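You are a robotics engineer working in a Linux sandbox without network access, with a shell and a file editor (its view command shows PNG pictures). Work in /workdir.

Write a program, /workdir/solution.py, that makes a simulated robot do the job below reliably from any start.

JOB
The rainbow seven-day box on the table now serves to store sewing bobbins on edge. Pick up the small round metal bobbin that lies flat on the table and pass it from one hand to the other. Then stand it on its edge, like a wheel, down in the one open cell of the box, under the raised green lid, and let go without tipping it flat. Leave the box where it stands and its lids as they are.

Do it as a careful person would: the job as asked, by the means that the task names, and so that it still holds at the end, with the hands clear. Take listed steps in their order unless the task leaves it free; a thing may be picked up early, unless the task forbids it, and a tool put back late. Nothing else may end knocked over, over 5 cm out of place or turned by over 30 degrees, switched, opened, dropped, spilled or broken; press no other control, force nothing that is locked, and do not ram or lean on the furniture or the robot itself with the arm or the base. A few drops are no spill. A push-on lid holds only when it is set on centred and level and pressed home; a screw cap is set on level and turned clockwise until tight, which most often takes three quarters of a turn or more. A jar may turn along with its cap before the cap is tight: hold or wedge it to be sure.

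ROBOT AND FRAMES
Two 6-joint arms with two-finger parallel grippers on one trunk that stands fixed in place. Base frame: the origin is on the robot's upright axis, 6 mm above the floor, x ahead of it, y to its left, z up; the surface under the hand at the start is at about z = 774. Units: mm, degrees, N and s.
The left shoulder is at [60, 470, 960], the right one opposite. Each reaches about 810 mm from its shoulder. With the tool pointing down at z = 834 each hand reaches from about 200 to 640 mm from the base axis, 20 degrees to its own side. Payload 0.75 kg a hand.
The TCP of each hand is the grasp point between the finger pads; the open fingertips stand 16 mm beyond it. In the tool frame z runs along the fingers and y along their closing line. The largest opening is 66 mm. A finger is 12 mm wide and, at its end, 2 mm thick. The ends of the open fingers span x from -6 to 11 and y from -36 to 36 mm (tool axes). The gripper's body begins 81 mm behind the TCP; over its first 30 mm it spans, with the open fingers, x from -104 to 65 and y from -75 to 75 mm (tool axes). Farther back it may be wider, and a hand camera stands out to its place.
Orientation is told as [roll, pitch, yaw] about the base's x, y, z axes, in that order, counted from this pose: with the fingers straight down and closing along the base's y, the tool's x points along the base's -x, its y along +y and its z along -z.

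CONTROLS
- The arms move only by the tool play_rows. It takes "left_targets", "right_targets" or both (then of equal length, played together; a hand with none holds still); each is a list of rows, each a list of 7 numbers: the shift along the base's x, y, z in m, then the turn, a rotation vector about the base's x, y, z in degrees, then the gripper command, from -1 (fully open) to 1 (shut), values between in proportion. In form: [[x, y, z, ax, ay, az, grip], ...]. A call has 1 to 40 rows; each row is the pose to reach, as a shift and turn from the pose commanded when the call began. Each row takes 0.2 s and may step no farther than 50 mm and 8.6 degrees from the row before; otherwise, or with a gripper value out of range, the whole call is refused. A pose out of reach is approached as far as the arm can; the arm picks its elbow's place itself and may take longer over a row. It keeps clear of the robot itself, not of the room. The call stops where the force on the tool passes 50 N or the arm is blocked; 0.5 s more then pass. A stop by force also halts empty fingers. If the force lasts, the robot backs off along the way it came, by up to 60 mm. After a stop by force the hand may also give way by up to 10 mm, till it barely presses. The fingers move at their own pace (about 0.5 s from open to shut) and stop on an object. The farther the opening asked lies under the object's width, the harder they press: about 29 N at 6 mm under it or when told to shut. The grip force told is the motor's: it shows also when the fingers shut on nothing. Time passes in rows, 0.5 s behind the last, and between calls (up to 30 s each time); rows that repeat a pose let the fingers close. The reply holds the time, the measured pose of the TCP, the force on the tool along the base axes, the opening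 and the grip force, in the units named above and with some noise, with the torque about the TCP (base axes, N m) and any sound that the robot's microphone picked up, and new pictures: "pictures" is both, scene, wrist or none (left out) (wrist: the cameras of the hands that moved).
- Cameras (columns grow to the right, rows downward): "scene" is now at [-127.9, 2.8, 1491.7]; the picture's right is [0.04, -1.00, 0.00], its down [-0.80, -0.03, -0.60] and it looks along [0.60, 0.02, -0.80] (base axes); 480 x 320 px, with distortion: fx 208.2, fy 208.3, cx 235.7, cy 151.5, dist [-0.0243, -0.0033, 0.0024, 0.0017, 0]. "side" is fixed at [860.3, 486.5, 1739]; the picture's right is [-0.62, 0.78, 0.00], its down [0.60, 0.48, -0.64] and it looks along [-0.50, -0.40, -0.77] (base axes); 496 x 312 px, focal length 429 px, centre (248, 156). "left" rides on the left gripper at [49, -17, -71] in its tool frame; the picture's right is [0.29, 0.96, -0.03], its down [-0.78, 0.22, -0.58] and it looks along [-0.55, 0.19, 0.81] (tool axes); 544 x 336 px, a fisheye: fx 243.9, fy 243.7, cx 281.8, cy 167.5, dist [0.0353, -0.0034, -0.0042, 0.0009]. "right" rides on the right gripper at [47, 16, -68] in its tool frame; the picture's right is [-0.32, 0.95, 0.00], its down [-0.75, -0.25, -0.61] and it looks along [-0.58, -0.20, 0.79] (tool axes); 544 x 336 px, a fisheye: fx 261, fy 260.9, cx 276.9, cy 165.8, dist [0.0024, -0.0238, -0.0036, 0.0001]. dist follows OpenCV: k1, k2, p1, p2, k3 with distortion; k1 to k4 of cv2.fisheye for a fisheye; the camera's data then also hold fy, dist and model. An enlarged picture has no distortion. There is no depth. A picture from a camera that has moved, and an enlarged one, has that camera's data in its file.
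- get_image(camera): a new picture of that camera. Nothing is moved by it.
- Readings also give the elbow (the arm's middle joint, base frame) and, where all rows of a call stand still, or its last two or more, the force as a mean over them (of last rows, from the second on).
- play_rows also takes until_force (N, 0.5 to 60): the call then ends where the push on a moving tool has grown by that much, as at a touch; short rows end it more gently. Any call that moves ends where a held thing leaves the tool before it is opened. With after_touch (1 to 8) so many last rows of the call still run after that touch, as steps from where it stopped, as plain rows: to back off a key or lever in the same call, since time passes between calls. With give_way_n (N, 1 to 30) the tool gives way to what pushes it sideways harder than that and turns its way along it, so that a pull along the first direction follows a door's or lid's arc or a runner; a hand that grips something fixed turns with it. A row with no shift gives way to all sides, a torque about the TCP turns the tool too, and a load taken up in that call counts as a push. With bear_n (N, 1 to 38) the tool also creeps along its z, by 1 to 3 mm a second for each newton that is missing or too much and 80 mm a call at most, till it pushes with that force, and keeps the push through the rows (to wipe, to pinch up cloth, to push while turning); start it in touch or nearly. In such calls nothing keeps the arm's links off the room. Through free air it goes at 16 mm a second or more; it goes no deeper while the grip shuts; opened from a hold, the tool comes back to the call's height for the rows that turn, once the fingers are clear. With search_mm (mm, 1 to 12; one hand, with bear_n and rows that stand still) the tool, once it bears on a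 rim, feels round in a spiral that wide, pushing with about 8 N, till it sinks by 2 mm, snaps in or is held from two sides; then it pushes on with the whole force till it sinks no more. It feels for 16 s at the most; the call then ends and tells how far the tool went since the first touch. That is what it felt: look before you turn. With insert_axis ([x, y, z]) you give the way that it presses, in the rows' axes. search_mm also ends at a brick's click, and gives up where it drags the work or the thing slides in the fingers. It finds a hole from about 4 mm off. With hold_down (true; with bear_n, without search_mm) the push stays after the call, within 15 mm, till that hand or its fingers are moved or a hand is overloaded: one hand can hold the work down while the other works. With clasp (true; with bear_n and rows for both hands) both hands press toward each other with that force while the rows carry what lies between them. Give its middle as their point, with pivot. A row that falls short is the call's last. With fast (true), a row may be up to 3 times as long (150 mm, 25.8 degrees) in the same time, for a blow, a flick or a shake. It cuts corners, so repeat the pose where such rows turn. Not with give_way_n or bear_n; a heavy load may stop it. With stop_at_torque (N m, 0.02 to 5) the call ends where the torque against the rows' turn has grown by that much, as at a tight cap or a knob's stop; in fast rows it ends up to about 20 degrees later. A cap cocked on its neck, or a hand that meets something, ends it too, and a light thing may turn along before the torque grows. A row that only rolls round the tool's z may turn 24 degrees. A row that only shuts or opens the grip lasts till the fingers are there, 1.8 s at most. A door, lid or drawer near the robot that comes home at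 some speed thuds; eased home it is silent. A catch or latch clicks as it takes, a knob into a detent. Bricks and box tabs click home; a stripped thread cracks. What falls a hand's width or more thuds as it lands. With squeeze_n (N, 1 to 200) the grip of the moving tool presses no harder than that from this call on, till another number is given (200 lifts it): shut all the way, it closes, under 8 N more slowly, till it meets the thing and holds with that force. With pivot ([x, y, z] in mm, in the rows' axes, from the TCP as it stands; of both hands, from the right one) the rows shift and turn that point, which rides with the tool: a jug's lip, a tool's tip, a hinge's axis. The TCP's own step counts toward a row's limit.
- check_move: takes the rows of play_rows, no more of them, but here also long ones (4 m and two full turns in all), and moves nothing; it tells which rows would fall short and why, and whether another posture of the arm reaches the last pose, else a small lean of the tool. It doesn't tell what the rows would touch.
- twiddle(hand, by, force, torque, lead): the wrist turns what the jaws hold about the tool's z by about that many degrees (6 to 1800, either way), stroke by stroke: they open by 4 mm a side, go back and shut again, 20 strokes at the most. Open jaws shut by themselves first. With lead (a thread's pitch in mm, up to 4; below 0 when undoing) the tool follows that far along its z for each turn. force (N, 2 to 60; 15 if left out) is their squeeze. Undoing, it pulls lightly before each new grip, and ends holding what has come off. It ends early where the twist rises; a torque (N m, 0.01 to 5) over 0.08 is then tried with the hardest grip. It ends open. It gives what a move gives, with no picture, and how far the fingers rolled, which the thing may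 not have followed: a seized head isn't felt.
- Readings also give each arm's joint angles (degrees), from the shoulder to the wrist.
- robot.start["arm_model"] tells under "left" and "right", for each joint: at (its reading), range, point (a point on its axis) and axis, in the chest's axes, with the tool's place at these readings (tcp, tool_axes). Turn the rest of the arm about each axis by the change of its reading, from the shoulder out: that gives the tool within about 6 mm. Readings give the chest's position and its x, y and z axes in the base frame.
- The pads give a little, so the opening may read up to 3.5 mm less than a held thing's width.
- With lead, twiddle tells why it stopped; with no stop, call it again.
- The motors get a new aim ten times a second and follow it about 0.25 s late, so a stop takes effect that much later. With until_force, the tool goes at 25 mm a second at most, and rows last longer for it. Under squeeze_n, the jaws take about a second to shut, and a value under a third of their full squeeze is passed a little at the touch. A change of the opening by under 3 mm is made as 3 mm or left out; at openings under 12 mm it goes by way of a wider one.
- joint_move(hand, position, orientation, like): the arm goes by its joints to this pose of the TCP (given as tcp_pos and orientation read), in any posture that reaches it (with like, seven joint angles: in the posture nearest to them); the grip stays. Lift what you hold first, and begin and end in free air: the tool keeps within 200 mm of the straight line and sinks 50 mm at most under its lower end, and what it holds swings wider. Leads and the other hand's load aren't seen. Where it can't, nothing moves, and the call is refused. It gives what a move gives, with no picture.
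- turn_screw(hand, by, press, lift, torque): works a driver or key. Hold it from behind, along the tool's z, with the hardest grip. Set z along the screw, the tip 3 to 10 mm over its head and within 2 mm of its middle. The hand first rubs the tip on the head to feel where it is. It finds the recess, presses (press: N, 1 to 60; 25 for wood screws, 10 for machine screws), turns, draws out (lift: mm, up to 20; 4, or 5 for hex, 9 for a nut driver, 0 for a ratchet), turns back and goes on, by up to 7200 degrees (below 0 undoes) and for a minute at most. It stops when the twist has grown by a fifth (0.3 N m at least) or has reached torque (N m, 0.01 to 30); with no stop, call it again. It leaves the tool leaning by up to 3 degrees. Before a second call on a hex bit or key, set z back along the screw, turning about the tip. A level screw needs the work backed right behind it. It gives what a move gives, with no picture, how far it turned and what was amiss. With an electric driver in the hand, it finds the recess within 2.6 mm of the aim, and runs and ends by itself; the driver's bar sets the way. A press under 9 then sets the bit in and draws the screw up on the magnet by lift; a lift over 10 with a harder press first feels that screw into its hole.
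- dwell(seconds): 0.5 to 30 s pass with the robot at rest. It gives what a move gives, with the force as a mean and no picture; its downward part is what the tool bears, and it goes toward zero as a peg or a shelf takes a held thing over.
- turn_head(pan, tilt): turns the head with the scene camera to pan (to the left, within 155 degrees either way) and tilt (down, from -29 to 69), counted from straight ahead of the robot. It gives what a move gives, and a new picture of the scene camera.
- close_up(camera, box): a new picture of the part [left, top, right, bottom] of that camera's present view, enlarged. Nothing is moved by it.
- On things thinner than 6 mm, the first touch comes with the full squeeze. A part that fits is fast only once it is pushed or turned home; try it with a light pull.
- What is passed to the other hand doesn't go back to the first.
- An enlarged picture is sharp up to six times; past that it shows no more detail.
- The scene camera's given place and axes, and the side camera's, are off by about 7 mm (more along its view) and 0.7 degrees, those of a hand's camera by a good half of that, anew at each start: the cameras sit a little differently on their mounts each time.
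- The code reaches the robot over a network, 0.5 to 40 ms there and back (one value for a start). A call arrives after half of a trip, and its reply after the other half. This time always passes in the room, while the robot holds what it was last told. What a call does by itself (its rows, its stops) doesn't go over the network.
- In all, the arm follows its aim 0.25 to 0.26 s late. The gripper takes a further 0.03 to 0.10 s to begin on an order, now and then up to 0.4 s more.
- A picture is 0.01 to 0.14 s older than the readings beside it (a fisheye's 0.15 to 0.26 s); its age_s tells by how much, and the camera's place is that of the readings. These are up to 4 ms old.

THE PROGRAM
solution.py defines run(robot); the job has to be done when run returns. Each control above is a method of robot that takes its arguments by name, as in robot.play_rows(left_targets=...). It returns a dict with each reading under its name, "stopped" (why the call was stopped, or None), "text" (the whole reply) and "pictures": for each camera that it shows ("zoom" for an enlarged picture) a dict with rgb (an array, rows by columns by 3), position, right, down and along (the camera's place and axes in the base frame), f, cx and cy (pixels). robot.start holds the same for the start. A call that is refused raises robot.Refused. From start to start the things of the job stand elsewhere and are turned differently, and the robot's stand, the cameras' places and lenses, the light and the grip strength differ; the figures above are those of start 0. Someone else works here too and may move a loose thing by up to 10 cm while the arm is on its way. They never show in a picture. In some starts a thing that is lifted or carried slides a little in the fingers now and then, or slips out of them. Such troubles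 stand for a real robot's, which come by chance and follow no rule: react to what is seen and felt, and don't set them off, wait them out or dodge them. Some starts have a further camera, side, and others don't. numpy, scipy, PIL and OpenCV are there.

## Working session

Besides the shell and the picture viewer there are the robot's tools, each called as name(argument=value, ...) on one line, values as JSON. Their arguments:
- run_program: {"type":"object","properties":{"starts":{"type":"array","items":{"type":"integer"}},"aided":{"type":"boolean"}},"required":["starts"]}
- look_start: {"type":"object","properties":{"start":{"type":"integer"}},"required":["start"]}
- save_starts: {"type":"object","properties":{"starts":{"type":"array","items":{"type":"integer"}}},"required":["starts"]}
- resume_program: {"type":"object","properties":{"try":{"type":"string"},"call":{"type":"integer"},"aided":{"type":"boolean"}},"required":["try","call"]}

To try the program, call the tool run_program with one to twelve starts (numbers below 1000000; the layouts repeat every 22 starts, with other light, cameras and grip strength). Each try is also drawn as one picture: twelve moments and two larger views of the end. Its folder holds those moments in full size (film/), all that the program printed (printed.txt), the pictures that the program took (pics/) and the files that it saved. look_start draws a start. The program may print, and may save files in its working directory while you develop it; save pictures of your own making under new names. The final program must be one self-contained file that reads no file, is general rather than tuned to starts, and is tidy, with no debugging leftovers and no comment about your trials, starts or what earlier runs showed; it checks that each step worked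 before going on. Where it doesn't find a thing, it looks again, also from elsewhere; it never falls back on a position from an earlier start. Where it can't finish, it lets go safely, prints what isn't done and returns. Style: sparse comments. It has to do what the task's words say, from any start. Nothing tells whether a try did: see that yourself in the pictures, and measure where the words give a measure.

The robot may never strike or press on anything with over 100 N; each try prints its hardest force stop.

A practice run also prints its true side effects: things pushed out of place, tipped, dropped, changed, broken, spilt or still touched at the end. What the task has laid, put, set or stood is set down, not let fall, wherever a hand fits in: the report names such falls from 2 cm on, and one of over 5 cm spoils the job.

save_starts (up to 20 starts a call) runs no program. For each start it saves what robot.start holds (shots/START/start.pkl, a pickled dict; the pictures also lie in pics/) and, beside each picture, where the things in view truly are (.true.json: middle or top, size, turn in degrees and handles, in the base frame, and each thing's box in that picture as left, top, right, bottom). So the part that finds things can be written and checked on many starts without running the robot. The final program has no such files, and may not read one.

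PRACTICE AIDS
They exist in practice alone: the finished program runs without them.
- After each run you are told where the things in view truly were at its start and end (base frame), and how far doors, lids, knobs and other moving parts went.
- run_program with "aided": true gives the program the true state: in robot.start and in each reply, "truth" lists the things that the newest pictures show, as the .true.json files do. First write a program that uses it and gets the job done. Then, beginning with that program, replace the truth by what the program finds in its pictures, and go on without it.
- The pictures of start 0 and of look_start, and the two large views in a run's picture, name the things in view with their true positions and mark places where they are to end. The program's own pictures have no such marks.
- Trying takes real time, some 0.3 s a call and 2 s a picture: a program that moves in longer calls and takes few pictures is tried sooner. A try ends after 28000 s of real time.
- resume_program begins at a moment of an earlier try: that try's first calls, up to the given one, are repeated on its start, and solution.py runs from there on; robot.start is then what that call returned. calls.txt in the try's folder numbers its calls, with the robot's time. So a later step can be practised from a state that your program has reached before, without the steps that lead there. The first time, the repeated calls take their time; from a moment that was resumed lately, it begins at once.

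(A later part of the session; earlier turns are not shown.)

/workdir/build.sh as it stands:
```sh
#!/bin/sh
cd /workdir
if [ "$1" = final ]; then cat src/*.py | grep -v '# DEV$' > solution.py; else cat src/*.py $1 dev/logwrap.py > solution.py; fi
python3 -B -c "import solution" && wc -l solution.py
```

```bash
cd /workdir && ./build.sh final && (python3 -m pyflakes solution.py 2>&1 | head; awk 'length>120' solution.py | wc -l; grep -n DEV src/*.py | wc -l) && sed -n 1,560p solution.py
```

```text
1308 solution.py
python3.13: No module named pyflakes
0
19
import itertools

import cv2
import numpy as np
from scipy.ndimage import maximum_filter
from scipy.optimize import least_squares
from scipy.spatial.transform import Rotation

X, Y, Z = np.eye(3)
HANDS = ("left", "right")
TOOL_DOWN = np.diag([-1.0, 1.0, -1.0])
TIP = np.array([4.5, 0.0, 14.6])  # from the TCP; a hand's frame has its origin between the fingertips


class Trouble(Exception):
    """A step did not work."""


# ---------------------------------------------------------------- geometry

def unit(v):
    return v / (np.linalg.norm(v, axis=-1, keepdims=True) + 1e-12)


def turn(degrees):
    return cv2.Rodrigues(np.radians(np.asarray(degrees, float)))[0]


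def turn_of(R):
    return Rotation.from_matrix(R).as_rotvec(degrees=True)


def pose(R=np.eye(3), p=(0, 0, 0)):
    T = np.eye(4)
    T[:3, :3], T[:3, 3] = R, p
    return T


def inverse(T):
    return pose(T[:3, :3].T, -T[:3, :3].T @ T[:3, 3])


def apply(T, points):
    return points @ T[:3, :3].T + T[:3, 3]


def nudged(T, x):
    """T shifted by x[:3] and turned by x[3:6], both in its own axes."""
    return T @ pose(turn(x[3:6]), x[:3])


def shifted(T, d):
    return pose(T[:3, :3], T[:3, 3] + d)


def heading(v):
    return np.degrees(np.arctan2(v[1], v[0]))


def read_hand(reply, hand):
    R = Rotation.from_euler("xyz", reply[hand + "_orientation"], degrees=True).as_matrix() @ TOOL_DOWN
    return pose(R, np.array(reply[hand + "_tcp_pos"]) + R @ TIP)


def read_camera(picture):
    axes = np.array([picture["right"], picture["down"], picture["along"]]).T
    return pose(Rotation.from_matrix(axes).as_matrix(), picture["position"])


# ---------------------------------------------------------------- fitting outlines to pictures

class View:
    """An enlarged picture. Poses handed to it are in its camera's axes."""

    def __init__(self, picture):
        self.rgb = cv2.GaussianBlur(np.asarray(picture["rgb"], np.float32), (0, 0), 0.8)
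        self.f = np.array([picture["f"], picture.get("fy", picture["f"])])
        self.centre = np.array([picture["cx"], picture["cy"]]) - 0.5
        self.hidden = np.zeros(self.rgb.shape[:2], np.uint8)

    def project(self, points):
        return points[..., :2] / np.maximum(points[..., 2:], 5.0) * self.f + self.centre

    def ray(self, pixels):
        xy = (np.asarray(pixels) - self.centre) / self.f
        return unit(np.concatenate([xy, np.ones_like(xy[..., :1])], -1))

    def colour(self, pixels):
        return cv2.remap(self.rgb, pixels.astype(np.float32), None, cv2.INTER_LINEAR,
                         borderMode=cv2.BORDER_REPLICATE)

    def index(self, pixels):
        h, w = self.hidden.shape
        at = np.rint(pixels).astype(np.int32)
        return np.clip(at[..., 1], 0, h - 1), np.clip(at[..., 0], 0, w - 1)

    def shows(self, pixels):
        h, w = self.hidden.shape
        row, col = self.index(pixels)
        return (row > 2) & (row < h - 3) & (col > 2) & (col < w - 3) & (self.hidden[row, col] == 0)

    def behind(self, *bodies):
        """This view without the parts that the convex bodies cover."""
        other = View.__new__(View)
        other.__dict__.update(self.__dict__, hidden=self.hidden.copy())
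        for corners in bodies:
            hull = cv2.convexHull(np.rint(self.project(corners)).astype(np.int32))
            cv2.fillConvexPoly(other.hidden, hull, 1)
            cv2.polylines(other.hidden, [hull], True, 1, max(3, int(self.f[0] / 80)))
        return other


def strew(view, T, ring, step, margin=0.7):
    """Points along the sides of a convex ring, and their outward normals in the picture."""
    pixels = view.project(apply(T, ring))
    points, normals = [np.zeros((0, 3))], [np.zeros((0, 2))]
    for a, b, u, v in zip(ring, np.roll(ring, -1, 0), pixels, np.roll(pixels, -1, 0)):
        length = np.linalg.norm(v - u) * apply(T, a)[2] / view.f[0]
        if length < 2.2 * margin:
            continue
        count = int(min(length / step, 60)) + 1
        share = (margin + (np.arange(count) + 0.5) / count * (length - 2 * margin)) / length
        normal = unit(np.array([v[1] - u[1], u[0] - v[0]]))
        normal *= np.sign(normal @ (u - pixels.mean(0)))
        points.append(a + share[:, None] * (b - a))
        normals.append(np.tile(normal, (count, 1)))
    return np.vstack(points), np.vstack(normals)


def silhouette(view, T, corners):
    pixels = view.project(apply(T, corners)).astype(np.float32)
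    return corners[cv2.convexHull(pixels, returnPoints=False)[:, 0]]


def covered(pixels, corners):
    """Which pixels lie inside the convex hull of corners."""
    hull = cv2.convexHull(corners.astype(np.float32))[:, 0]
    side, to = np.roll(hull, -1, 0) - hull, pixels[..., None, :] - hull
    return (side[:, 0] * to[..., 1] - side[:, 1] * to[..., 0] > 0).all(-1)


def peaks(places, score, count, apart):
    """The best few places that lie apart from each other."""
    score, found = score.astype(float), []
    while len(found) < count and np.isfinite(score.max()):
        found.append(places[score.argmax()])
        score[np.linalg.norm(places - found[-1], axis=1) < apart] = -np.inf
    return found


def disc(radius):
    return cv2.getStructuringElement(cv2.MORPH_ELLIPSE, (2 * int(round(radius)) + 1,) * 2)


class Outline:
    """The edges of one thing in one view."""

    def __init__(self, view):
        self.view = view

    def edges(self, T):
        """Points in the thing's frame, their normals in the picture, and the colour inside."""
        raise NotImplementedError

    def contrast(self, inner, outer, colour):
        """How much each step from inner to outer looks like this edge; 1 is a clear one."""
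        raise NotImplementedError

    def measure(self, T, reach):
        view = self.view
        points, normals, colours = self.edges(T)
        keep = view.shows(view.project(apply(T, points)))
        points, normals, colours = points[keep], normals[keep], colours[keep]
        if not len(points):
            return points, normals, np.zeros(0), np.zeros(0)
        local = apply(T, points)
        pixels, per_mm = view.project(local), view.f[0] / local[:, 2]
        half = int(max(3, reach * np.median(per_mm)))
        gap = max(2, half // 8)
        steps = np.arange(-half - gap, half + gap + 1)
        lines = pixels[:, None] + steps[:, None] * normals[:, None]
        rgb = view.colour(lines)
        strength = self.contrast(rgb[:, :-2 * gap], rgb[:, 2 * gap:], colours[:, None])
        before, middle, after = strength[:, :-2], strength[:, 1:-1], strength[:, 2:]
        inside = slice(gap + 1, -gap - 1)
        crest = (middle >= before) & (middle > after) & (middle > 0) & view.shows(lines[:, inside])
        clear = crest * middle ** 2 / (middle ** 2 + 0.3)
        best = (np.arange(len(points)), (clear * np.exp(-(steps[inside] / half) ** 2)).argmax(1))
        bend = np.maximum(2 * middle[best] - before[best] - after[best], 1e-6)
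        offset = steps[inside][best[1]] + np.clip(0.5 * (after[best] - before[best]) / bend, -1, 1)
        return points, normals / per_mm[:, None], ((pixels * normals).sum(1) + offset) / per_mm, clear[best]


def fit_outlines(outlines, poses, spread, reaches, x=None):
    """Finds the x for which poses(x) lay the outlines on the edges seen.

    spread is the prior on x, reaches the search widths in mm. Gives x and, for each
    outline, the share of it that lies on an edge and the number of its points in view.
    """
    spread = np.asarray(spread, float)
    x = np.zeros(len(spread)) if x is None else np.array(x, float)

    def misses(x, found):
        return [(o.view.project(apply(T, points)) * normals).sum(1) - at
                for o, T, (points, normals, at, _) in zip(outlines, poses(x), found)]

    for reach in reaches:
        found = [o.measure(T, reach) for o, T in zip(outlines, poses(x))]
        clear = np.concatenate([f[3] for f in found])
        miss = np.concatenate(misses(x, found))
        J = np.stack([(np.concatenate(misses(x + d, found)) - miss) / 1e-3 for d in 1e-3 * np.eye(len(x))], 1)
        step, noise = np.zeros(len(x)), 0.25 * reach
        for width in (3, 2, 1, 1):
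            weight = clear / (1 + ((miss + J @ step) / (width * noise)) ** 2) ** 2 / noise ** 2
            step = -np.linalg.solve(J.T * weight @ J + np.diag(spread ** -2), J.T * weight @ miss + x / spread ** 2)
        x += step
    on_edge = [f[3] * (np.abs(m) < 0.45 * reaches[-1]) for f, m in zip(found, misses(x, found))]
    return x, np.array([e.sum() / max(len(e), 1) for e in on_edge]), np.array([len(e) for e in on_edge])


# ---------------------------------------------------------------- the fingers

def finger(opening, side, length=30.0):
    """Corners of a finger's wedge-shaped end."""
    return np.array([[x, side * (opening / 2 + y), -d] for d in (0.0, length)
                     for x in (-4.9 - 0.36 * d, 4.9 + 0.203 * d) for y in (0.1 * d, 1.45 + 0.452 * d)])


def finger_edges(opening):
    corners = np.array([finger(opening, side, 50.0) for side in (1, -1)])
    return np.linspace(corners[:, :4], corners[:, 4:], 101).reshape(-1, 3)


def fingers(T, opening):
    """Both fingers in a camera's axes, the nearer first."""
    near = np.sign(inverse(T)[1, 3])
    return [apply(T, finger(opening, side, 55.0)) for side in (near, -near)]


def vividness(rgb):
    """Low on the fingers, which are dark or, where they gleam, grey."""
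    return np.log(2 * rgb.max(-1) - rgb.min(-1) + 20)


class FingersOutline(Outline):
    def __init__(self, view, opening):
        super().__init__(view)
        self.opening = opening

    def edges(self, T):
        parts = []
        for side in (1, -1):
            points, normals = strew(self.view, T, silhouette(self.view, T, finger(self.opening, side)), 0.8, 0.4)
            other = self.view.project(apply(T, finger(self.opening, -side, 55.0)))
            keep = (points[:, 2] > -28) & ~covered(self.view.project(apply(T, points)), other)
            parts.append((points[keep], normals[keep]))
        points, normals = map(np.vstack, zip(*parts))
        return points, normals, np.zeros_like(points)

    def contrast(self, inner, outer, colour):
        return (vividness(outer) - vividness(inner)) / 0.6

    def match(self, T, shifts, blur):
        """How much dark-to-light edge the outline meets after each of the shifts."""
        view = self.view
        points, normals, _ = self.edges(T)
        weight = np.exp(points[::2, 2] / 15)
        pixels = view.project(apply(T, points[::2]).astype(np.float32) + shifts[:, None].astype(np.float32))
        width = blur * view.f[0] / 100
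        light = cv2.GaussianBlur(vividness(view.rgb), (0, 0), width / 2)
        light[~view.shows(np.indices(light.shape)[::-1].transpose(1, 2, 0))] = np.nan
        rise = light[view.index(pixels + width * normals[::2])] - light[view.index(pixels - width * normals[::2])]
        return np.nan_to_num(np.clip(rise, -0.2, 0.7), nan=0.15) @ weight / weight.sum()


# ---------------------------------------------------------------- the bobbin (axis along its z)

RADIUS, HALF_WIDTH = 10.5, 5.5
FACE_RADIUS, THREAD_RADIUS, FLANGE = 10.2, 8.9, 0.9


def dodecagon(radius, *heights):
    corner = np.radians(np.arange(15, 360, 30))
    return np.array([[radius * np.cos(c), radius * np.sin(c), z] for z in heights for c in corner])


BOBBIN = dodecagon(RADIUS, HALF_WIDTH, -HALF_WIDTH)
THREAD = dodecagon(THREAD_RADIUS, HALF_WIDTH - FLANGE, FLANGE - HALF_WIDTH)
ON_EDGE = turn(90 * X)


def crimson(rgb):
    """Higher on the thread than on wood, metal and fingers, whatever the light."""
    return np.log(rgb + 8) @ np.float32([1.0, -1.5, 0.5])


def facing(T):
    """The cosine between the bobbin's axis and the line to the camera."""
    return unit(inverse(T)[:3, 3])[2]


class BobbinOutline(Outline):
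    """The near face and the thread from within, the rim of the far flange from without."""

    def edges(self, T):
        view, near = self.view, np.sign(facing(T))

        def at(points):
            return view.project(apply(T, points))

        parts = []
        if abs(facing(T)) > 0.4:
            face, outward = strew(view, T, dodecagon(FACE_RADIUS, near * HALF_WIDTH), 0.6, 0.5)
            rim, away = strew(view, T, dodecagon(RADIUS, near * (FLANGE / 2 - HALF_WIDTH)), 0.9, 0.5)
            front = np.vstack([dodecagon(RADIUS + 0.8, near * HALF_WIDTH), dodecagon(RADIUS - 0.3, -near * 4.4)])
            free = ~covered(at(rim), at(front))
            points, normals = np.vstack([face, rim[free]]), np.vstack([outward, -away[free]])
            parts.append((points, normals, view.colour((at(points) - normals * 1.4 * view.f[0] / T[2, 3])[None])[0]))
        if abs(facing(T)) < 0.9:
            flange = dodecagon(RADIUS, near * HALF_WIDTH, near * (HALF_WIDTH - FLANGE))
            thread, outward = strew(view, T, silhouette(view, T, THREAD), 0.7, 0.4)
            rim, away = strew(view, T, silhouette(view, T, flange), 0.7, 0.4)
            free, over = ~covered(at(thread), at(flange)), covered(at(rim), at(THREAD))
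            points = np.vstack([thread[free], rim[over]])
            parts.append((points, np.vstack([outward[free], -away[over]]), np.full_like(points, -1)))
        return tuple(map(np.vstack, zip(*parts)))

    def contrast(self, inner, outer, colour):
        off_inner, off_outer = np.linalg.norm(inner - colour, axis=-1), np.linalg.norm(outer - colour, axis=-1)
        first = (off_outer > off_inner) / (1 + (off_inner / (12 + 0.4 * off_outer)) ** 4)
        metal = np.linalg.norm(inner - outer, axis=-1) / 22 * first
        thread = (crimson(inner) - crimson(outer)) / 0.3 * np.clip((crimson(inner) - 0.3) / 0.35, 0, 1)
        return np.where(colour[..., 0] < 0, thread, metal)

    def match(self, T, shifts):
        """How well face and thread are met after each of the shifts."""
        view, seen = self.view, facing(T)

        def colours(points):
            pixels = view.project(apply(T, points).astype(np.float32) + shifts[:, None].astype(np.float32))
            return view.rgb[view.index(pixels)], view.shows(pixels)

        score = np.zeros(len(shifts))
        if abs(seen) > 0.4:
            spokes = np.vstack([dodecagon(1.0, 0), dodecagon(0.97, 0) @ turn(15 * Z)])
            (core, _), (inner, _), (outer, shown) = (colours(r * spokes + np.sign(seen) * HALF_WIDTH * Z)
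                                                     for r in (6.5, 9.0, 11.4))
            rise, rough = np.linalg.norm(inner - outer, axis=-1), np.linalg.norm(inner - core, axis=-1)
            score += np.where(shown, rise / (rise + 2 * rough + 20), 0.15).mean(1)
        if abs(seen) < 0.9:
            toward = unit(inverse(T)[:3, 3] * [1, 1, 0])
            front = np.array([THREAD_RADIUS * turn(a * Z) @ toward for a in (-55, -25, 0, 25, 55)])
            ends = np.outer((-1, 1), np.cross(toward, Z)) * (RADIUS + 1)
            on, off = (np.clip(crimson(colours(np.vstack(points))[0]), 0.3, 1.4).mean(1) for points in
                       ([front - 2.5 * Z, front + 2.5 * Z], [front - 7 * Z, front + 7 * Z, ends - 2 * Z, ends + 2 * Z]))
            score += on - off
        return score


def find_bobbin(view, guess, span, spread):
    """The bobbin's pose within span of guess, and the share of its outline that is seen there."""
    outline, sight = BobbinOutline(view), unit(guess[:3, 3])
    steps, across = np.linspace(-span, span, 2 * min(span, 70) + 1), unit(np.cross(Y, sight))
    depths = 0.07 * np.linalg.norm(guess[:3, 3]) * np.array([0, -1, 1] if spread[2] > 5 else [0])
    shifts = np.array(list(itertools.product(steps, steps, depths))) @ [across, np.cross(sight, across), sight]
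    fits = []
    for shift in peaks(shifts, outline.match(guess, shifts), 2 + span // 50, 8):
        for spin in (0, -0.5, 0.5):
            near = shifted(guess, shift)
            x, share, count = fit_outlines([outline], lambda x: [nudged(near, x)], spread, (2, 1.4, 1, 0.7, 0.7),
                                           [0, 0, 0, 0, 0, spin * spread[5]])
            fits.append((nudged(near, x), share[0] * min(1, count[0] / 40)))
    return max(fits, key=lambda fit: fit[1])


def find_resting_bobbin(view, flat, span):
    """Like find_bobbin, whether it lies as in flat or stands on its edge."""
    best = find_bobbin(view, flat, span, [10, 10, 10, 3, 3, 20])
    for yaw in range(0, 180, 20) if best[1] < 0.7 else ():
        fit = find_bobbin(view, flat @ pose(turn(yaw * Z) @ ON_EDGE), span, [10, 12, 5, 3, 12, 20])
        best = max(best, fit, key=lambda fit: fit[1])
    return best


def lies_flat(bobbin):
    return abs(bobbin[2, 2]) > 0.7


def levelled(bobbin):
    R = turn(heading(bobbin[:, 0]) * Z) if lies_flat(bobbin) else turn((heading(bobbin[:, 2]) + 90) * Z) @ ON_EDGE
    return pose(R, bobbin[:3, 3])


# ---------------------------------------------------------------- the box
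# Its frame: over the open cell's middle, level with the shut lids; x to Sunday, y to the hinges.

PITCH = 26.0
BOX_HEIGHT, CELL_DEPTH, WALL_TOP = 25.0, 21.0, -3.0
CELL_HALF = np.array([12.25, 19.6])
LID_SLANT = 0.6  # the raised lid leans back by at least this much
LID = np.array(list(itertools.product((-11.95, 11.95), (-21.9, 19.9), (0.0, -1.3))))
LID_HUES = {-1: (42, 72), 1: (172, 214), 2: (214, 266), 3: (266, 322)}
CHROMA = np.array([[0.707, -0.707, 0.0], [0.408, 0.408, -0.816]]).T


class BoxOutline(Outline):
    """The edges of the six shut lids: either their long sides or their ends."""

    def __init__(self, view, sides):
        super().__init__(view)
        self.sides = sides

    def edges(self, T):
        view, parts = self.view, [(np.zeros((0, 3)), np.zeros((0, 2)), np.zeros((0, 3)))]
        for day in (-3, -2, -1, 1, 2, 3):
            middle = day * PITCH * X
            if apply(T, LID + middle)[:, 2].min() < 15:
                continue
            points, normals = strew(view, T, silhouette(view, T, LID + middle), 1.2, 1.2)
            own, along = points - middle, np.abs(points[:, 0])
            side = np.abs(own[:, 0]) > LID[-1, 0] - 0.1
            tab = (own[:, 1] < LID[0, 1] + 0.1) & (np.abs(own[:, 0]) < 8.5)
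            in_gap = side & (own[:, 2] < 0) & (along > PITCH) & (along < 3 * PITCH)
            inner = view.project(apply(T, own * [0.7, 0.7, 0] + middle))
            inner, keep = inner[view.shows(inner)], (side == self.sides) & ~tab & ~in_gap
            if len(inner) >= 5:
                colour = np.median(view.colour(inner[None])[0], 0)
                hue = cv2.cvtColor(colour[None, None] / 255, cv2.COLOR_RGB2HSV)[0, 0, 0]
                low, high = LID_HUES.get(day, (0, 360))
                colour *= low - 12 < hue < high + 12
                parts.append((points[keep], normals[keep], np.tile(colour, (keep.sum(), 1))))
        return tuple(map(np.vstack, zip(*parts)))

    def contrast(self, inner, outer, colour):
        lit = outer.max(-1) > 0.4 * colour.max(-1)
        inner, outer, colour = inner @ CHROMA, outer @ CHROMA, colour @ CHROMA
        alike = np.exp(((unit(inner) * unit(colour)).sum(-1) - 1) / 0.12)
        return ((inner - outer) * unit(colour - outer)).sum(-1) / 25 * alike * lit


def fit_box(view, guess, spread, reaches):
    """The box's pose near guess, and the lesser share of the lids' sides and ends that is seen there."""
    best, outlines = (guess, 0.0), [BoxOutline(view, sides) for sides in (True, False)]
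    for rise, aside in itertools.product((0, -0.6, 0.6), (0, -4, 4)):
        start = unit(inverse(guess)[:3, 3]) * rise * spread[2] + aside * Y
        x, share, count = fit_outlines(outlines, lambda x: [nudged(guess, x)] * 2, spread, reaches, [*start, 0, 0, 0])
        best = max(best, (nudged(guess, x), min(share * np.minimum(1, count / [50, 12]))), key=lambda fit: fit[1])
        if best[1] > 0.7:
            break
    return best


def leeway(points):
    """How far points may shift along the box's x and y, backward and forward, and not touch it."""
    x, y, z = points[points[:, 2] < 40].T
    over_wall = z > WALL_TOP + 1
    sides = np.select([z > 1, over_wall], [np.inf, 13.8], CELL_HALF[0])
    front, back = np.where(over_wall, np.inf, CELL_HALF[1]), CELL_HALF[1] + LID_SLANT * np.maximum(z, 0)
    return np.array([np.max(-sides - x), np.max(-front - y)]), np.array([np.min(sides - x), np.min(back - y)])


def meets_box(points, aside, above):
    """Whether any of the points comes so near to the box or its raised lid."""
    x, y, z = points.T
    case = (np.abs(x) < 3.5 * PITCH + 1 + aside) & (np.abs(y) < 23 + aside) & (z < above)
    lid = (np.abs(x) < 12 + aside) & (np.abs(y - 33) < 14 + aside) & (z < 37 + above)
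    return (case | lid).any()


def level_grid(low, high, z, cell):
    x, y = np.meshgrid(np.arange(low[0], high[0], cell), np.arange(low[1], high[1], cell))
    return np.stack([x, y, np.full_like(x, z)], -1)


def spot_box(view, world, grid):
    """Where on a level grid the row of lid colours lies, and how plainly."""
    cell = grid[0, 1, 0] - grid[0, 0, 0]
    pixels = view.project(apply(world, grid))
    hue, saturation, value = cv2.split(cv2.cvtColor(view.colour(pixels) / 255, cv2.COLOR_RGB2HSV))
    shown = (value > 0.3) & view.shows(pixels)
    blobs, votes = {}, {}
    for day, (low, high) in LID_HUES.items():
        mask = cv2.medianBlur((shown & (saturation > 0.16) & (hue >= low) & (hue < high)).astype(np.float32), 3)
        mask = cv2.morphologyEx(mask, cv2.MORPH_CLOSE, disc(7 / cell))
        blobs[day] = cv2.GaussianBlur(mask, (0, 0), 10 / cell) - cv2.GaussianBlur(mask, (0, 0), 30 / cell)
        votes[day] = np.where(mask > 0, 1.0, -1.5 * shown)

    def place_row(yaw):
        u = turn(yaw * Z)[:2, 0] * PITCH / cell
        score = sum(cv2.warpAffine(blob, np.float32([[1, 0, -day * u[0]], [0, 1, -day * u[1]]]), blob.shape[::-1])
                    for day, blob in blobs.items()) / len(blobs)
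        return pose(turn(yaw * Z), grid.reshape(-1, 3)[score.argmax()]), score.max()

    def place_lids(T):
        shifts, score = level_grid((-16, -16), (17, 17), 0.0, 1.0).reshape(-1, 3), 0
        for day, vote in votes.items():
            top = apply(T, level_grid((-11, -21), (12, 20), 0.0, 2.0).reshape(-1, 3) + day * PITCH * X)
            at = (top + shifts[:, None] - grid[0, 0])[..., :2] / cell
            score += cv2.remap(vote, at.astype(np.float32), None, cv2.INTER_LINEAR).sum(1)
        return shifted(T, shifts[score.argmax()]), score.max()

    row, plain = max(map(place_row, range(0, 360, 3)), key=lambda fit: fit[1])
    box, _ = max((place_lids(row @ pose(turn(yaw * Z))) for yaw in range(-20, 21, 2)), key=lambda fit: fit[1])
    return box, plain


# ---------------------------------------------------------------- both hands, each in the other's camera

def fit_hands(views, mounts, openings, read, giver, held, span):
    """Corrects giver (the left hand in the right one's frame) and held (the bobbin in the left one's).

    The giver's attitude is kept near read, the one that the readings tell.
    """
    start, giver = np.r_[0, 0, 0, turn_of(read.T @ giver[:3, :3]), np.zeros(6)], pose(read, giver[:3, 3])
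    spread = np.repeat([30.0, 2.0, 2.0, 3.0], 3)
    own = [fingers(mount, opening) for mount, opening in zip(mounts, openings)]

    def poses(x):
        between, bobbin = nudged(giver, x[:6]), nudged(held, x[6:])
        return [mounts[0] @ inverse(between), mounts[1] @ between, mounts[0] @ bobbin, mounts[1] @ between @ bobbin]

    def off_sights(x, sights):
        return np.concatenate([300 * (unit(T[:3, 3]) - sight) for T, sight in zip(poses(x), sights)]
                              + [(x - start) / spread])

    taker_seen, giver_seen, face, thread = poses(start)
    steps = np.linspace(-span, span, 2 * int(span / 2.5) + 1)
    shifts = np.array(list(itertools.product(steps, repeat=3)))
    from_left, from_right = -shifts @ taker_seen[:3, :3].T, shifts @ mounts[1][:3, :3].T
    places = [taker_seen[:3, 3] + from_left, giver_seen[:3, 3] + from_right]
    scores = [FingersOutline(views[0].behind(*own[0]), openings[1]).match(taker_seen, from_left, 2.0),
              FingersOutline(views[1].behind(*own[1]), openings[0]).match(giver_seen, from_right, 2.0)
              + BobbinOutline(views[1]).match(thread, from_right)]
    # An error of attitude makes the two cameras disagree a little, so each gets some slack.
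    both = sum(maximum_filter(score.reshape((len(steps),) * 3), 3).ravel() + score / 10 for score in scores)
    fits = []
    for shift in peaks(shifts, both, 4, 8):
        near = np.linalg.norm(shifts - shift, axis=1) < 6
        sights = [unit(place[near][score[near].argmax()]) for place, score in zip(places, scores)]
        x = least_squares(off_sights, start, args=(sights,), method="lm").x
        for reaches in ((4, 3, 2.5), (2, 1.5, 1, 1)):
            taker_seen, giver_seen, face, thread = poses(x)
            outlines = [FingersOutline(views[0].behind(*own[0], apply(face, BOBBIN)), openings[1]),
                        FingersOutline(views[1].behind(*own[1], apply(thread, BOBBIN)), openings[0]),
                        BobbinOutline(views[0].behind(*own[0], fingers(taker_seen, openings[1])[0])),
                        BobbinOutline(views[1].behind(own[1][0], fingers(giver_seen, openings[0])[0]))]
            x, share, count = fit_outlines(outlines, poses, spread, reaches, x)
        fits.append((nudged(giver, x[:6]), nudged(held, x[6:]), share * np.minimum(1, count / 30)))
    return max(fits, key=lambda fit: fit[2].sum())

# ---------------------------------------------------------------- the robot

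JOINTS = [0, 1, 3, 4, 5, 6]  # waist, shoulder, elbow, forearm roll, wrist pitch, wrist roll


class Arm:
    """Kinematics in degrees and mm, and what the arm was last told."""

    def __init__(self, model, chest):
        self.at, self.range = np.array(model["at"])[JOINTS], np.array(model["range"])[JOINTS]
```

```bash
cd /workdir && sed -n 560,900p solution.py
```

```text
        self.at, self.range = np.array(model["at"])[JOINTS], np.array(model["range"])[JOINTS]
        self.points = apply(chest, np.array(model["point"])[JOINTS])
        self.axes = unit(np.array(model["axis"])[JOINTS]) @ chest[:3, :3].T
        R = Rotation.from_matrix(np.array(model["tool_axes"]).T).as_matrix()
        self.rest = chest @ pose(R, model["tcp"] + R @ TIP)
        self.aim = self.at.copy()
        self.grip = -1.0

    def forward(self, q):
        """The hand's pose, and its shift and turn for a radian of each joint."""
        T, axes, points = np.eye(4), [], []
        for axis, point, angle in zip(self.axes, self.points, q - self.at):
            axes.append(T[:3, :3] @ axis)
            points.append(apply(T, point))
            R = turn(axis * angle)
            T = T @ pose(R, point - R @ point)
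        T = T @ self.rest
        return T, np.vstack([np.cross(axes, T[:3, 3] - points).T, np.transpose(axes)])

    def solve(self, goal, q):
        """The joint angles near q that reach goal, or None."""
        scale = np.array([1, 1, 1, 200, 200, 200])
        for _ in range(30):
            T, J = self.forward(q)
            miss = scale * np.r_[goal[:3, 3] - T[:3, 3], np.radians(turn_of(goal[:3, :3] @ T[:3, :3].T))]
            if np.abs(miss).max() < 0.02:
                within = (q > self.range[:, 0] + 3).all() and (q < self.range[:, 1] - 3).all()
                return q if within and q[2] > 18 and q[4] > 5 else None
            J = J * scale[:, None]
            step = np.degrees(np.linalg.solve(J.T @ J + np.eye(6), J.T @ miss))
            q = q + step * min(1, 25 / np.abs(step).max())
        return None

    def posture(self, goal):
        """The elbow-up joint angles that reach goal, or None."""
        wrist = apply(goal @ inverse(self.rest), self.points[4]) - self.points[1]
        if np.linalg.norm(wrist) > 605:
            return None
        q = np.array([heading(wrist) * np.sign(self.axes[0, 2]), 30, 70, 0, 70, 0])
        R = self.forward(q)[0][:3, :3]
        twist = R.T @ goal[:3, :3]
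        roll = np.degrees(np.arctan2(twist[1, 0] - twist[0, 1], twist[0, 0] + twist[1, 1]))
        roll *= np.sign(self.axes[5] @ self.rest[:3, 2])
        for q[5] in (roll, roll - 360 * np.sign(roll)):
            found = self.solve(goal, q)
            if found is not None:
                return found
        return None

    def lag(self, q):
        """Command minus angle of each joint while it turns backward, and while it turns forward."""
        T, J = self.forward(q)
        lever = (np.cross(J[3:].T, T[:3, 2])[:, 2] * 130 - J[2]) / 100
        free = np.array([[-0.15, -0.06, -1.28, -0.12, -0.28, -0.21], [0.15, 0.62, -0.35, 0.08, 0.25, 0.21]])
        loaded = np.array([[0, -0.52, 0.16, -0.8, -0.3, 0], [0, -0.18, 0.15, -1.0, -0.5, 0]])
        return free + loaded * lever


class Rig:
    """Moves, grips and looks. World poses are those that the readings imply."""

    def __init__(self, robot):
        self.robot = robot
        self.now = start = robot.start
        chest = pose(np.array(start["chest axes"]).T, start["chest position"])
        self.arms = {hand: Arm(start["arm_model"][hand], chest) for hand in HANDS}
        self.lenses = dict(start["pictures"])
        self.mounts = {hand: inverse(read_camera(self.lenses[hand])) @ read_hand(start, hand) for hand in HANDS}

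    def hand(self, hand):
        return read_hand(self.now, hand)

    def opening(self, hand):
        return self.now[hand + "_opening"]

    def angles(self, hand):
        read = np.array(self.now[hand + "_joint angles"])[JOINTS]
        exact = self.arms[hand].solve(self.hand(hand), read)
        return read if exact is None else exact

    def world(self, camera):
        """From the base frame to the camera's."""
        if camera in HANDS:
            return self.mounts[camera] @ inverse(self.hand(camera))
        return inverse(read_camera(self.lenses[camera]))

    def play(self, hand, aims):
        arm = self.arms[hand]
        for first in range(0, len(aims), 20):
            part = aims[first:first + 20]
            start, *path = (arm.forward(q)[0] @ pose(p=-TIP) for q in [arm.aim] + part)
            rows = [[*(T[:3, 3] - start[:3, 3]) / 1000, *turn_of(T[:3, :3] @ start[:3, :3].T), arm.grip] for T in path]
            self.now = self.robot.play_rows(**{hand + "_targets": np.array(rows).tolist()})
            arm.aim = part[-1]
            if self.now["stopped"]:
                arm.aim = self.angles(hand)
                raise Trouble(f"the {hand} arm stopped: {self.now['stopped']}")

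    def move_joints(self, hand, *ways, step=30.0):
        """Goes through the joint angles given, leading each joint by its friction."""
        arm = self.arms[hand]
        q, aims = self.angles(hand), [self.arms[hand].aim]
        lead = arm.aim - q
        for goal in ways:
            low, high = arm.lag(goal)
            change, ease = goal - q, 0.2 * (high - low)
            lead = np.where(change > 0.04, high, np.where(change < -0.04, low, np.clip(lead, low + ease, high - ease)))
            for aim, longest in ((q + lead, 35.0), (goal + lead, step)):
                begin = aims[-1]
                rates = [arm.forward(begin + s * (aim - begin))[1] @ np.radians(aim - begin) for s in (0, 0.5, 1)]
                count = int(max(max(np.linalg.norm(r[:3]) / longest, np.linalg.norm(r[3:]) / 0.13) for r in rates)) + 1
                aims += list(np.linspace(begin, aim, count + 1)[1:])
            q = goal
        self.play(hand, aims[1:] + aims[-1:])

    def move(self, hand, *goals, step=12.0):
        """Goes by short, nearly straight ways through the poses given."""
        ways = [self.angles(hand)]
        for goal in goals:
            ways.append(self.arms[hand].solve(goal, ways[-1]))
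            if ways[-1] is None:
                raise Trouble(f"the {hand} hand cannot reach {np.round(goal[:3, 3])}")
        self.move_joints(hand, *ways[1:], step=step)

    def settle(self, hand, goal):
        """Goes to goal so that the shoulder, whose friction is great, ends on its way down."""
        q = self.arms[hand].solve(goal, self.angles(hand))
        if q is not None and q[1] < self.angles(hand)[1] - 0.04:
            self.move(hand, shifted(goal, 6 * Z), goal, step=6.0)
        else:
            self.move(hand, goal, step=6.0)

    def travel(self, hand, goal, floor):
        """Goes a long way, with the fingertips above floor until they are over goal."""
        arm, begin = self.arms[hand], self.angles(hand)
        end = arm.posture(goal)
        if end is None:
            raise Trouble(f"the {hand} hand cannot reach {np.round(goal[:3, 3])}")
        start, ways = self.hand(hand)[:3, 3], []
        for s in np.linspace(0, 1, 6):
            q = begin + s * (end - begin)
            place = start + s * (goal[:3, 3] - start)
            place[2] = max(place[2], floor)
            raised = arm.solve(pose(arm.forward(q)[0][:3, :3], place), q)
            if raised is None:
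                T, J = arm.forward(q)
                raised = q + np.eye(6)[1] * np.degrees((place[2] - T[2, 3]) / J[2, 1])
            ways.append(raised)
        self.move_joints(hand, *ways, end)

    def within_reach(self, hand, goal):
        """goal, drawn in toward the shoulder as far as the arm needs."""
        arm = self.arms[hand]
        inward = unit((arm.points[1] - goal[:3, 3]) * [1, 1, 0])
        for back in range(0, 150, 10):
            q = arm.posture(shifted(goal, back * inward))
            if q is not None and q[2] > 28:
                return shifted(goal, back * inward)
        return goal

    def park(self, hand, floor=None):
        """Takes the hand out of the head's view; the joint move also makes its commanded pose known."""
        arm = self.arms[hand]
        shoulder = arm.points[1]
        goal = pose(TOOL_DOWN, shoulder + [200, -0.1 * shoulder[1], 40])
        q = arm.posture(goal)
        if np.array_equal(q, arm.aim):
            return
        if floor is not None:
            self.travel(hand, goal, floor)
        try:
            self.now = self.robot.joint_move(hand=hand, position=apply(goal, -TIP).tolist(), orientation=[0, 0, 0],
                                             like=np.insert(q, 2, 0).tolist())
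            arm.aim = self.angles(hand) if self.now["stopped"] else q
        except self.robot.Refused:
            self.travel(hand, goal, self.hand(hand)[2, 3])

    def jaws(self, hand, opening):
        arm = self.arms[hand]
        arm.grip = float(np.clip(1 - opening / 33, -1, 1))
        self.play(hand, [arm.aim] * 2)
        return self.opening(hand)

    def turn_head(self, pan, tilt):
        self.now = self.robot.turn_head(pan=pan, tilt=tilt)
        self.lenses["scene"] = self.now["pictures"]["scene"]

    def look(self, camera, point, radius):
        """An enlarged view of what lies within radius of a point of the base frame."""
        lens, local = self.lenses[camera], apply(self.world(camera), point)
        off_axis = np.arctan2(np.hypot(*local[:2]), local[2])
        out = off_axis if lens.get("model") == "fisheye" else np.tan(off_axis)
        size = np.array(np.shape(lens["rgb"])[1::-1])
        half = np.clip(lens["f"] * np.arctan2(radius, np.linalg.norm(local)), 20, size.min() / 2 - 10)
        middle = np.clip([lens["cx"], lens["cy"]] + lens["f"] * out * unit(local[:2]), half, size - half)
        box = np.rint(np.r_[middle - half, middle + half]).astype(int).tolist()
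        return View(self.robot.close_up(camera=camera, box=box)["pictures"]["zoom"])

    def look_past_fingers(self, hand, point, radius, count=2):
        return self.look(hand, point, radius).behind(*fingers(self.mounts[hand], self.opening(hand))[:count])

    def calibrate(self, hand, openings):
        """Finds from the fingers' outlines where the hand truly is for its camera."""
        outlines, mount = [], self.mounts[hand]
        for opening in openings:
            opening = self.jaws(hand, opening)
            outlines.append(FingersOutline(self.look(hand, self.hand(hand)[:3, 3], opening / 2 + 16), opening))
        shifts = np.array(list(itertools.product(np.arange(-16.0, 17, 2), repeat=3)))
        score = sum(outline.match(mount, shifts @ mount[:3, :3].T, 2.0) for outline in outlines)
        fits = [fit_outlines(outlines, lambda x: [nudged(mount, x)] * len(outlines), [6, 6, 6, 0.4, 0.4, 0.4],
                             (3, 2, 1.3, 0.8, 0.6), [*shift, 0, 0, 0]) for shift in peaks(shifts, score, 3, 5)]
        x, share, _ = max(fits, key=lambda fit: fit[1].mean())
        if share.mean() > 0.5:
            self.mounts[hand] = nudged(mount, x)
        return share.mean() > 0.5



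# ---------------------------------------------------------------- the table, seen from the head

TABLE = 774.0  # nominal; gripping and setting down go by the hands' cameras


def lab(rgb):
    return cv2.cvtColor(rgb.astype(np.float32) / 255, cv2.COLOR_RGB2Lab)


class Survey:
    CELL = 2.5

    def __init__(self, view, world):
        self.eye = inverse(world)[:3, 3]
        self.grid = level_grid((150, -520), (860, 620), TABLE + HALF_WIDTH, self.CELL)
        pixels = view.project(apply(world, self.grid))
        self.rgb, self.shown = view.colour(pixels), view.shows(pixels)
        box, plain = spot_box(view, world, self.grid + (BOX_HEIGHT - HALF_WIDTH) * Z)
        self.box = box if plain > 0.22 else None
        self.bare = self.find_bare()
        self.room = cv2.distanceTransform(self.bare, cv2.DIST_L2, 5) * self.CELL

    def find_bare(self):
        """Where the colour is that of a smoothly lit table top; specks are filled in."""
        colour = lab(cv2.GaussianBlur(self.rgb, (0, 0), 1.5))
        x, y = (self.grid[..., 0] - 450) / 300, self.grid[..., 1] / 300
        terms = np.stack([np.ones_like(x), x, y, x * x, x * y, y * y], -1)
        middle = self.shown & (np.abs(x) < 0.6) & (np.abs(y) < 1)
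        bare = self.shown & (np.linalg.norm(colour - np.median(colour[middle], 0), axis=-1) < 12)
        for limit in (11, 11, 11, 14):
            smooth = terms @ np.linalg.lstsq(terms[bare][::7], colour[bare][::7], rcond=None)[0]
            bare = self.shown & (np.linalg.norm((colour - smooth) * [1, 0.7, 0.7], axis=-1) < limit)
        _, labels, stats, _ = cv2.connectedComponentsWithStats((~bare).astype(np.uint8))
        bare |= (stats[:, 2:4].max(1) * self.CELL < 45)[labels]
        bare = cv2.morphologyEx(bare.astype(np.uint8), cv2.MORPH_OPEN, disc(5))
        _, labels, stats, _ = cv2.connectedComponentsWithStats(bare)
        stats[0] = 0
        return bare * (labels == stats[:, cv2.CC_STAT_AREA].argmax())

    def specks(self):
        """Places of small things that stand alone on the table, the plainest first."""
        odd = np.linalg.norm(lab(self.rgb) - lab(cv2.medianBlur(self.rgb.astype(np.uint8), 31)), axis=-1)
        radius = np.hypot(*np.mgrid[-14:15, -14:15]) * self.CELL
        core, ring = radius < 11, (radius > 22) & (radius < 34)
        core = cv2.filter2D(np.minimum(odd, 40), -1, core / core.sum())
        ring = np.sqrt(np.abs(cv2.filter2D(odd ** 2, -1, ring / ring.sum())))
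        score = core / (ring + 3) * (cv2.dilate(self.bare, disc(8)) > 0) * self.shown * (self.grid[..., 0] < 720)
        return peaks(self.grid[score > 1.5], score[score > 1.5], 3, 40) if score.max() > 1.5 else []

    def room_at(self, points):
        """How far points are, in plan, from anything that is not bare table."""
        at = np.rint((points - self.grid[0, 0])[..., :2] / self.CELL).astype(int)
        col, row = np.moveaxis(np.clip(at, 0, np.array(self.room.shape[::-1]) - 1), -1, 0)
        return self.room[row, col]

    def roomy_spots(self, middle, half):
        """Places round middle, those with bare table all about them first."""
        offsets = level_grid(-np.array(half), np.array(half) + 1, 0.0, 10.0).reshape(-1, 3)
        room = np.minimum(self.room_at(middle + offsets), 110)
        return middle + offsets[np.argsort(0.3 * np.linalg.norm(offsets, axis=1) - room)]

    def crowding(self, points):
        """Grows as points come near something both in plan and in the picture."""
        eye = self.eye
        beyond = eye + (points - eye) * ((TABLE - eye[2]) / (points[:, 2] - eye[2]))[:, None]
        return np.mean(np.clip(1 - self.room_at(points) / 60, 0, 1) * np.clip(1 - self.room_at(beyond) / 30, 0, 1))


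# ---------------------------------------------------------------- the job

BODY = np.array(list(itertools.product(range(-108, 61, 28), range(-75, 76, 30), (-96, -130))), float)
CLEAR, CARRY = TABLE + 200, TABLE + 125  # fingertip heights: over all that stands about, and with the bobbin
PASSING = {"left": turn(-45 * X) @ turn(90 * Z) @ TOOL_DOWN, "right": turn(65 * X) @ TOOL_DOWN}
RIM_SEAT, FACE_SEAT = np.array([[-2.5, 0.0, -2.8], [0.0, 0.0, 0.5]])  # the bobbin's middle in the hand
LEANS = (20, 25, 30)
GAPE = 21.0  # how much wider than the bobbin the fingers open to take it


def strain(q):
    """Grows as a posture nears full stretch, a straight wrist or the end of the wrist's roll."""
    return (max(0, 55 - q[2]) / 15) ** 2 + (max(0, 25 - q[4]) / 12) ** 2 + (max(0, abs(q[5]) - 158) / 6) ** 2


def cheapest(options, otherwise="the hand does not reach there"):
    if not options:
        raise Trouble(otherwise)
    return min(options, key=lambda option: option[0])


def by_faces(held):
    return abs(held[1, 2]) > 0.7


def grip_width(held):
    return 2 * (HALF_WIDTH if by_faces(held) else RADIUS)


def clamped(held):
    """The bobbin's pose in the hand once the closing fingers have centred and squared it."""
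    axis = held[:3, 2]
    square = unit(axis * ([0, 1, 0] if by_faces(held) else [1, 0, 1]))
    return pose(turn(np.degrees(np.cross(axis, square))) @ held[:3, :3], held[:3, 3] * [1, 0, 1])


def standing_pose(R, held):
    """The hand's pose in the box's frame with the bobbin on the floor, its play there, and how far it may open."""
    wheel = apply(held, BOBBIN) @ R.T
    down = (-CELL_DEPTH - wheel[:, 2].min()) * Z
    low, high = leeway(np.vstack([wheel, finger_edges(2 * HALF_WIDTH) @ R.T]) + down)
    opening = min(2 * HALF_WIDTH + 0.75 * (high - low)[np.abs(R[:2, 1]).argmax()], 20)
    return pose(R, down + [*(low + high) / 2, 0]), (high - low) / 2, opening


def taking_pose(giver, held):
    """Where the right hand has the bobbin's faces between its tips."""
    bobbin = giver @ held
    axis = bobbin[:3, 2] * np.sign(bobbin[:3, 2] @ PASSING["right"][:, 1])
    along = unit(np.cross(giver[:3, 1], axis))
    along *= np.sign(along @ PASSING["right"][:, 2])
    return pose(np.stack([np.cross(axis, along), axis, along], 1), bobbin[:3, 3]) @ pose(p=-FACE_SEAT)


class Job:
```

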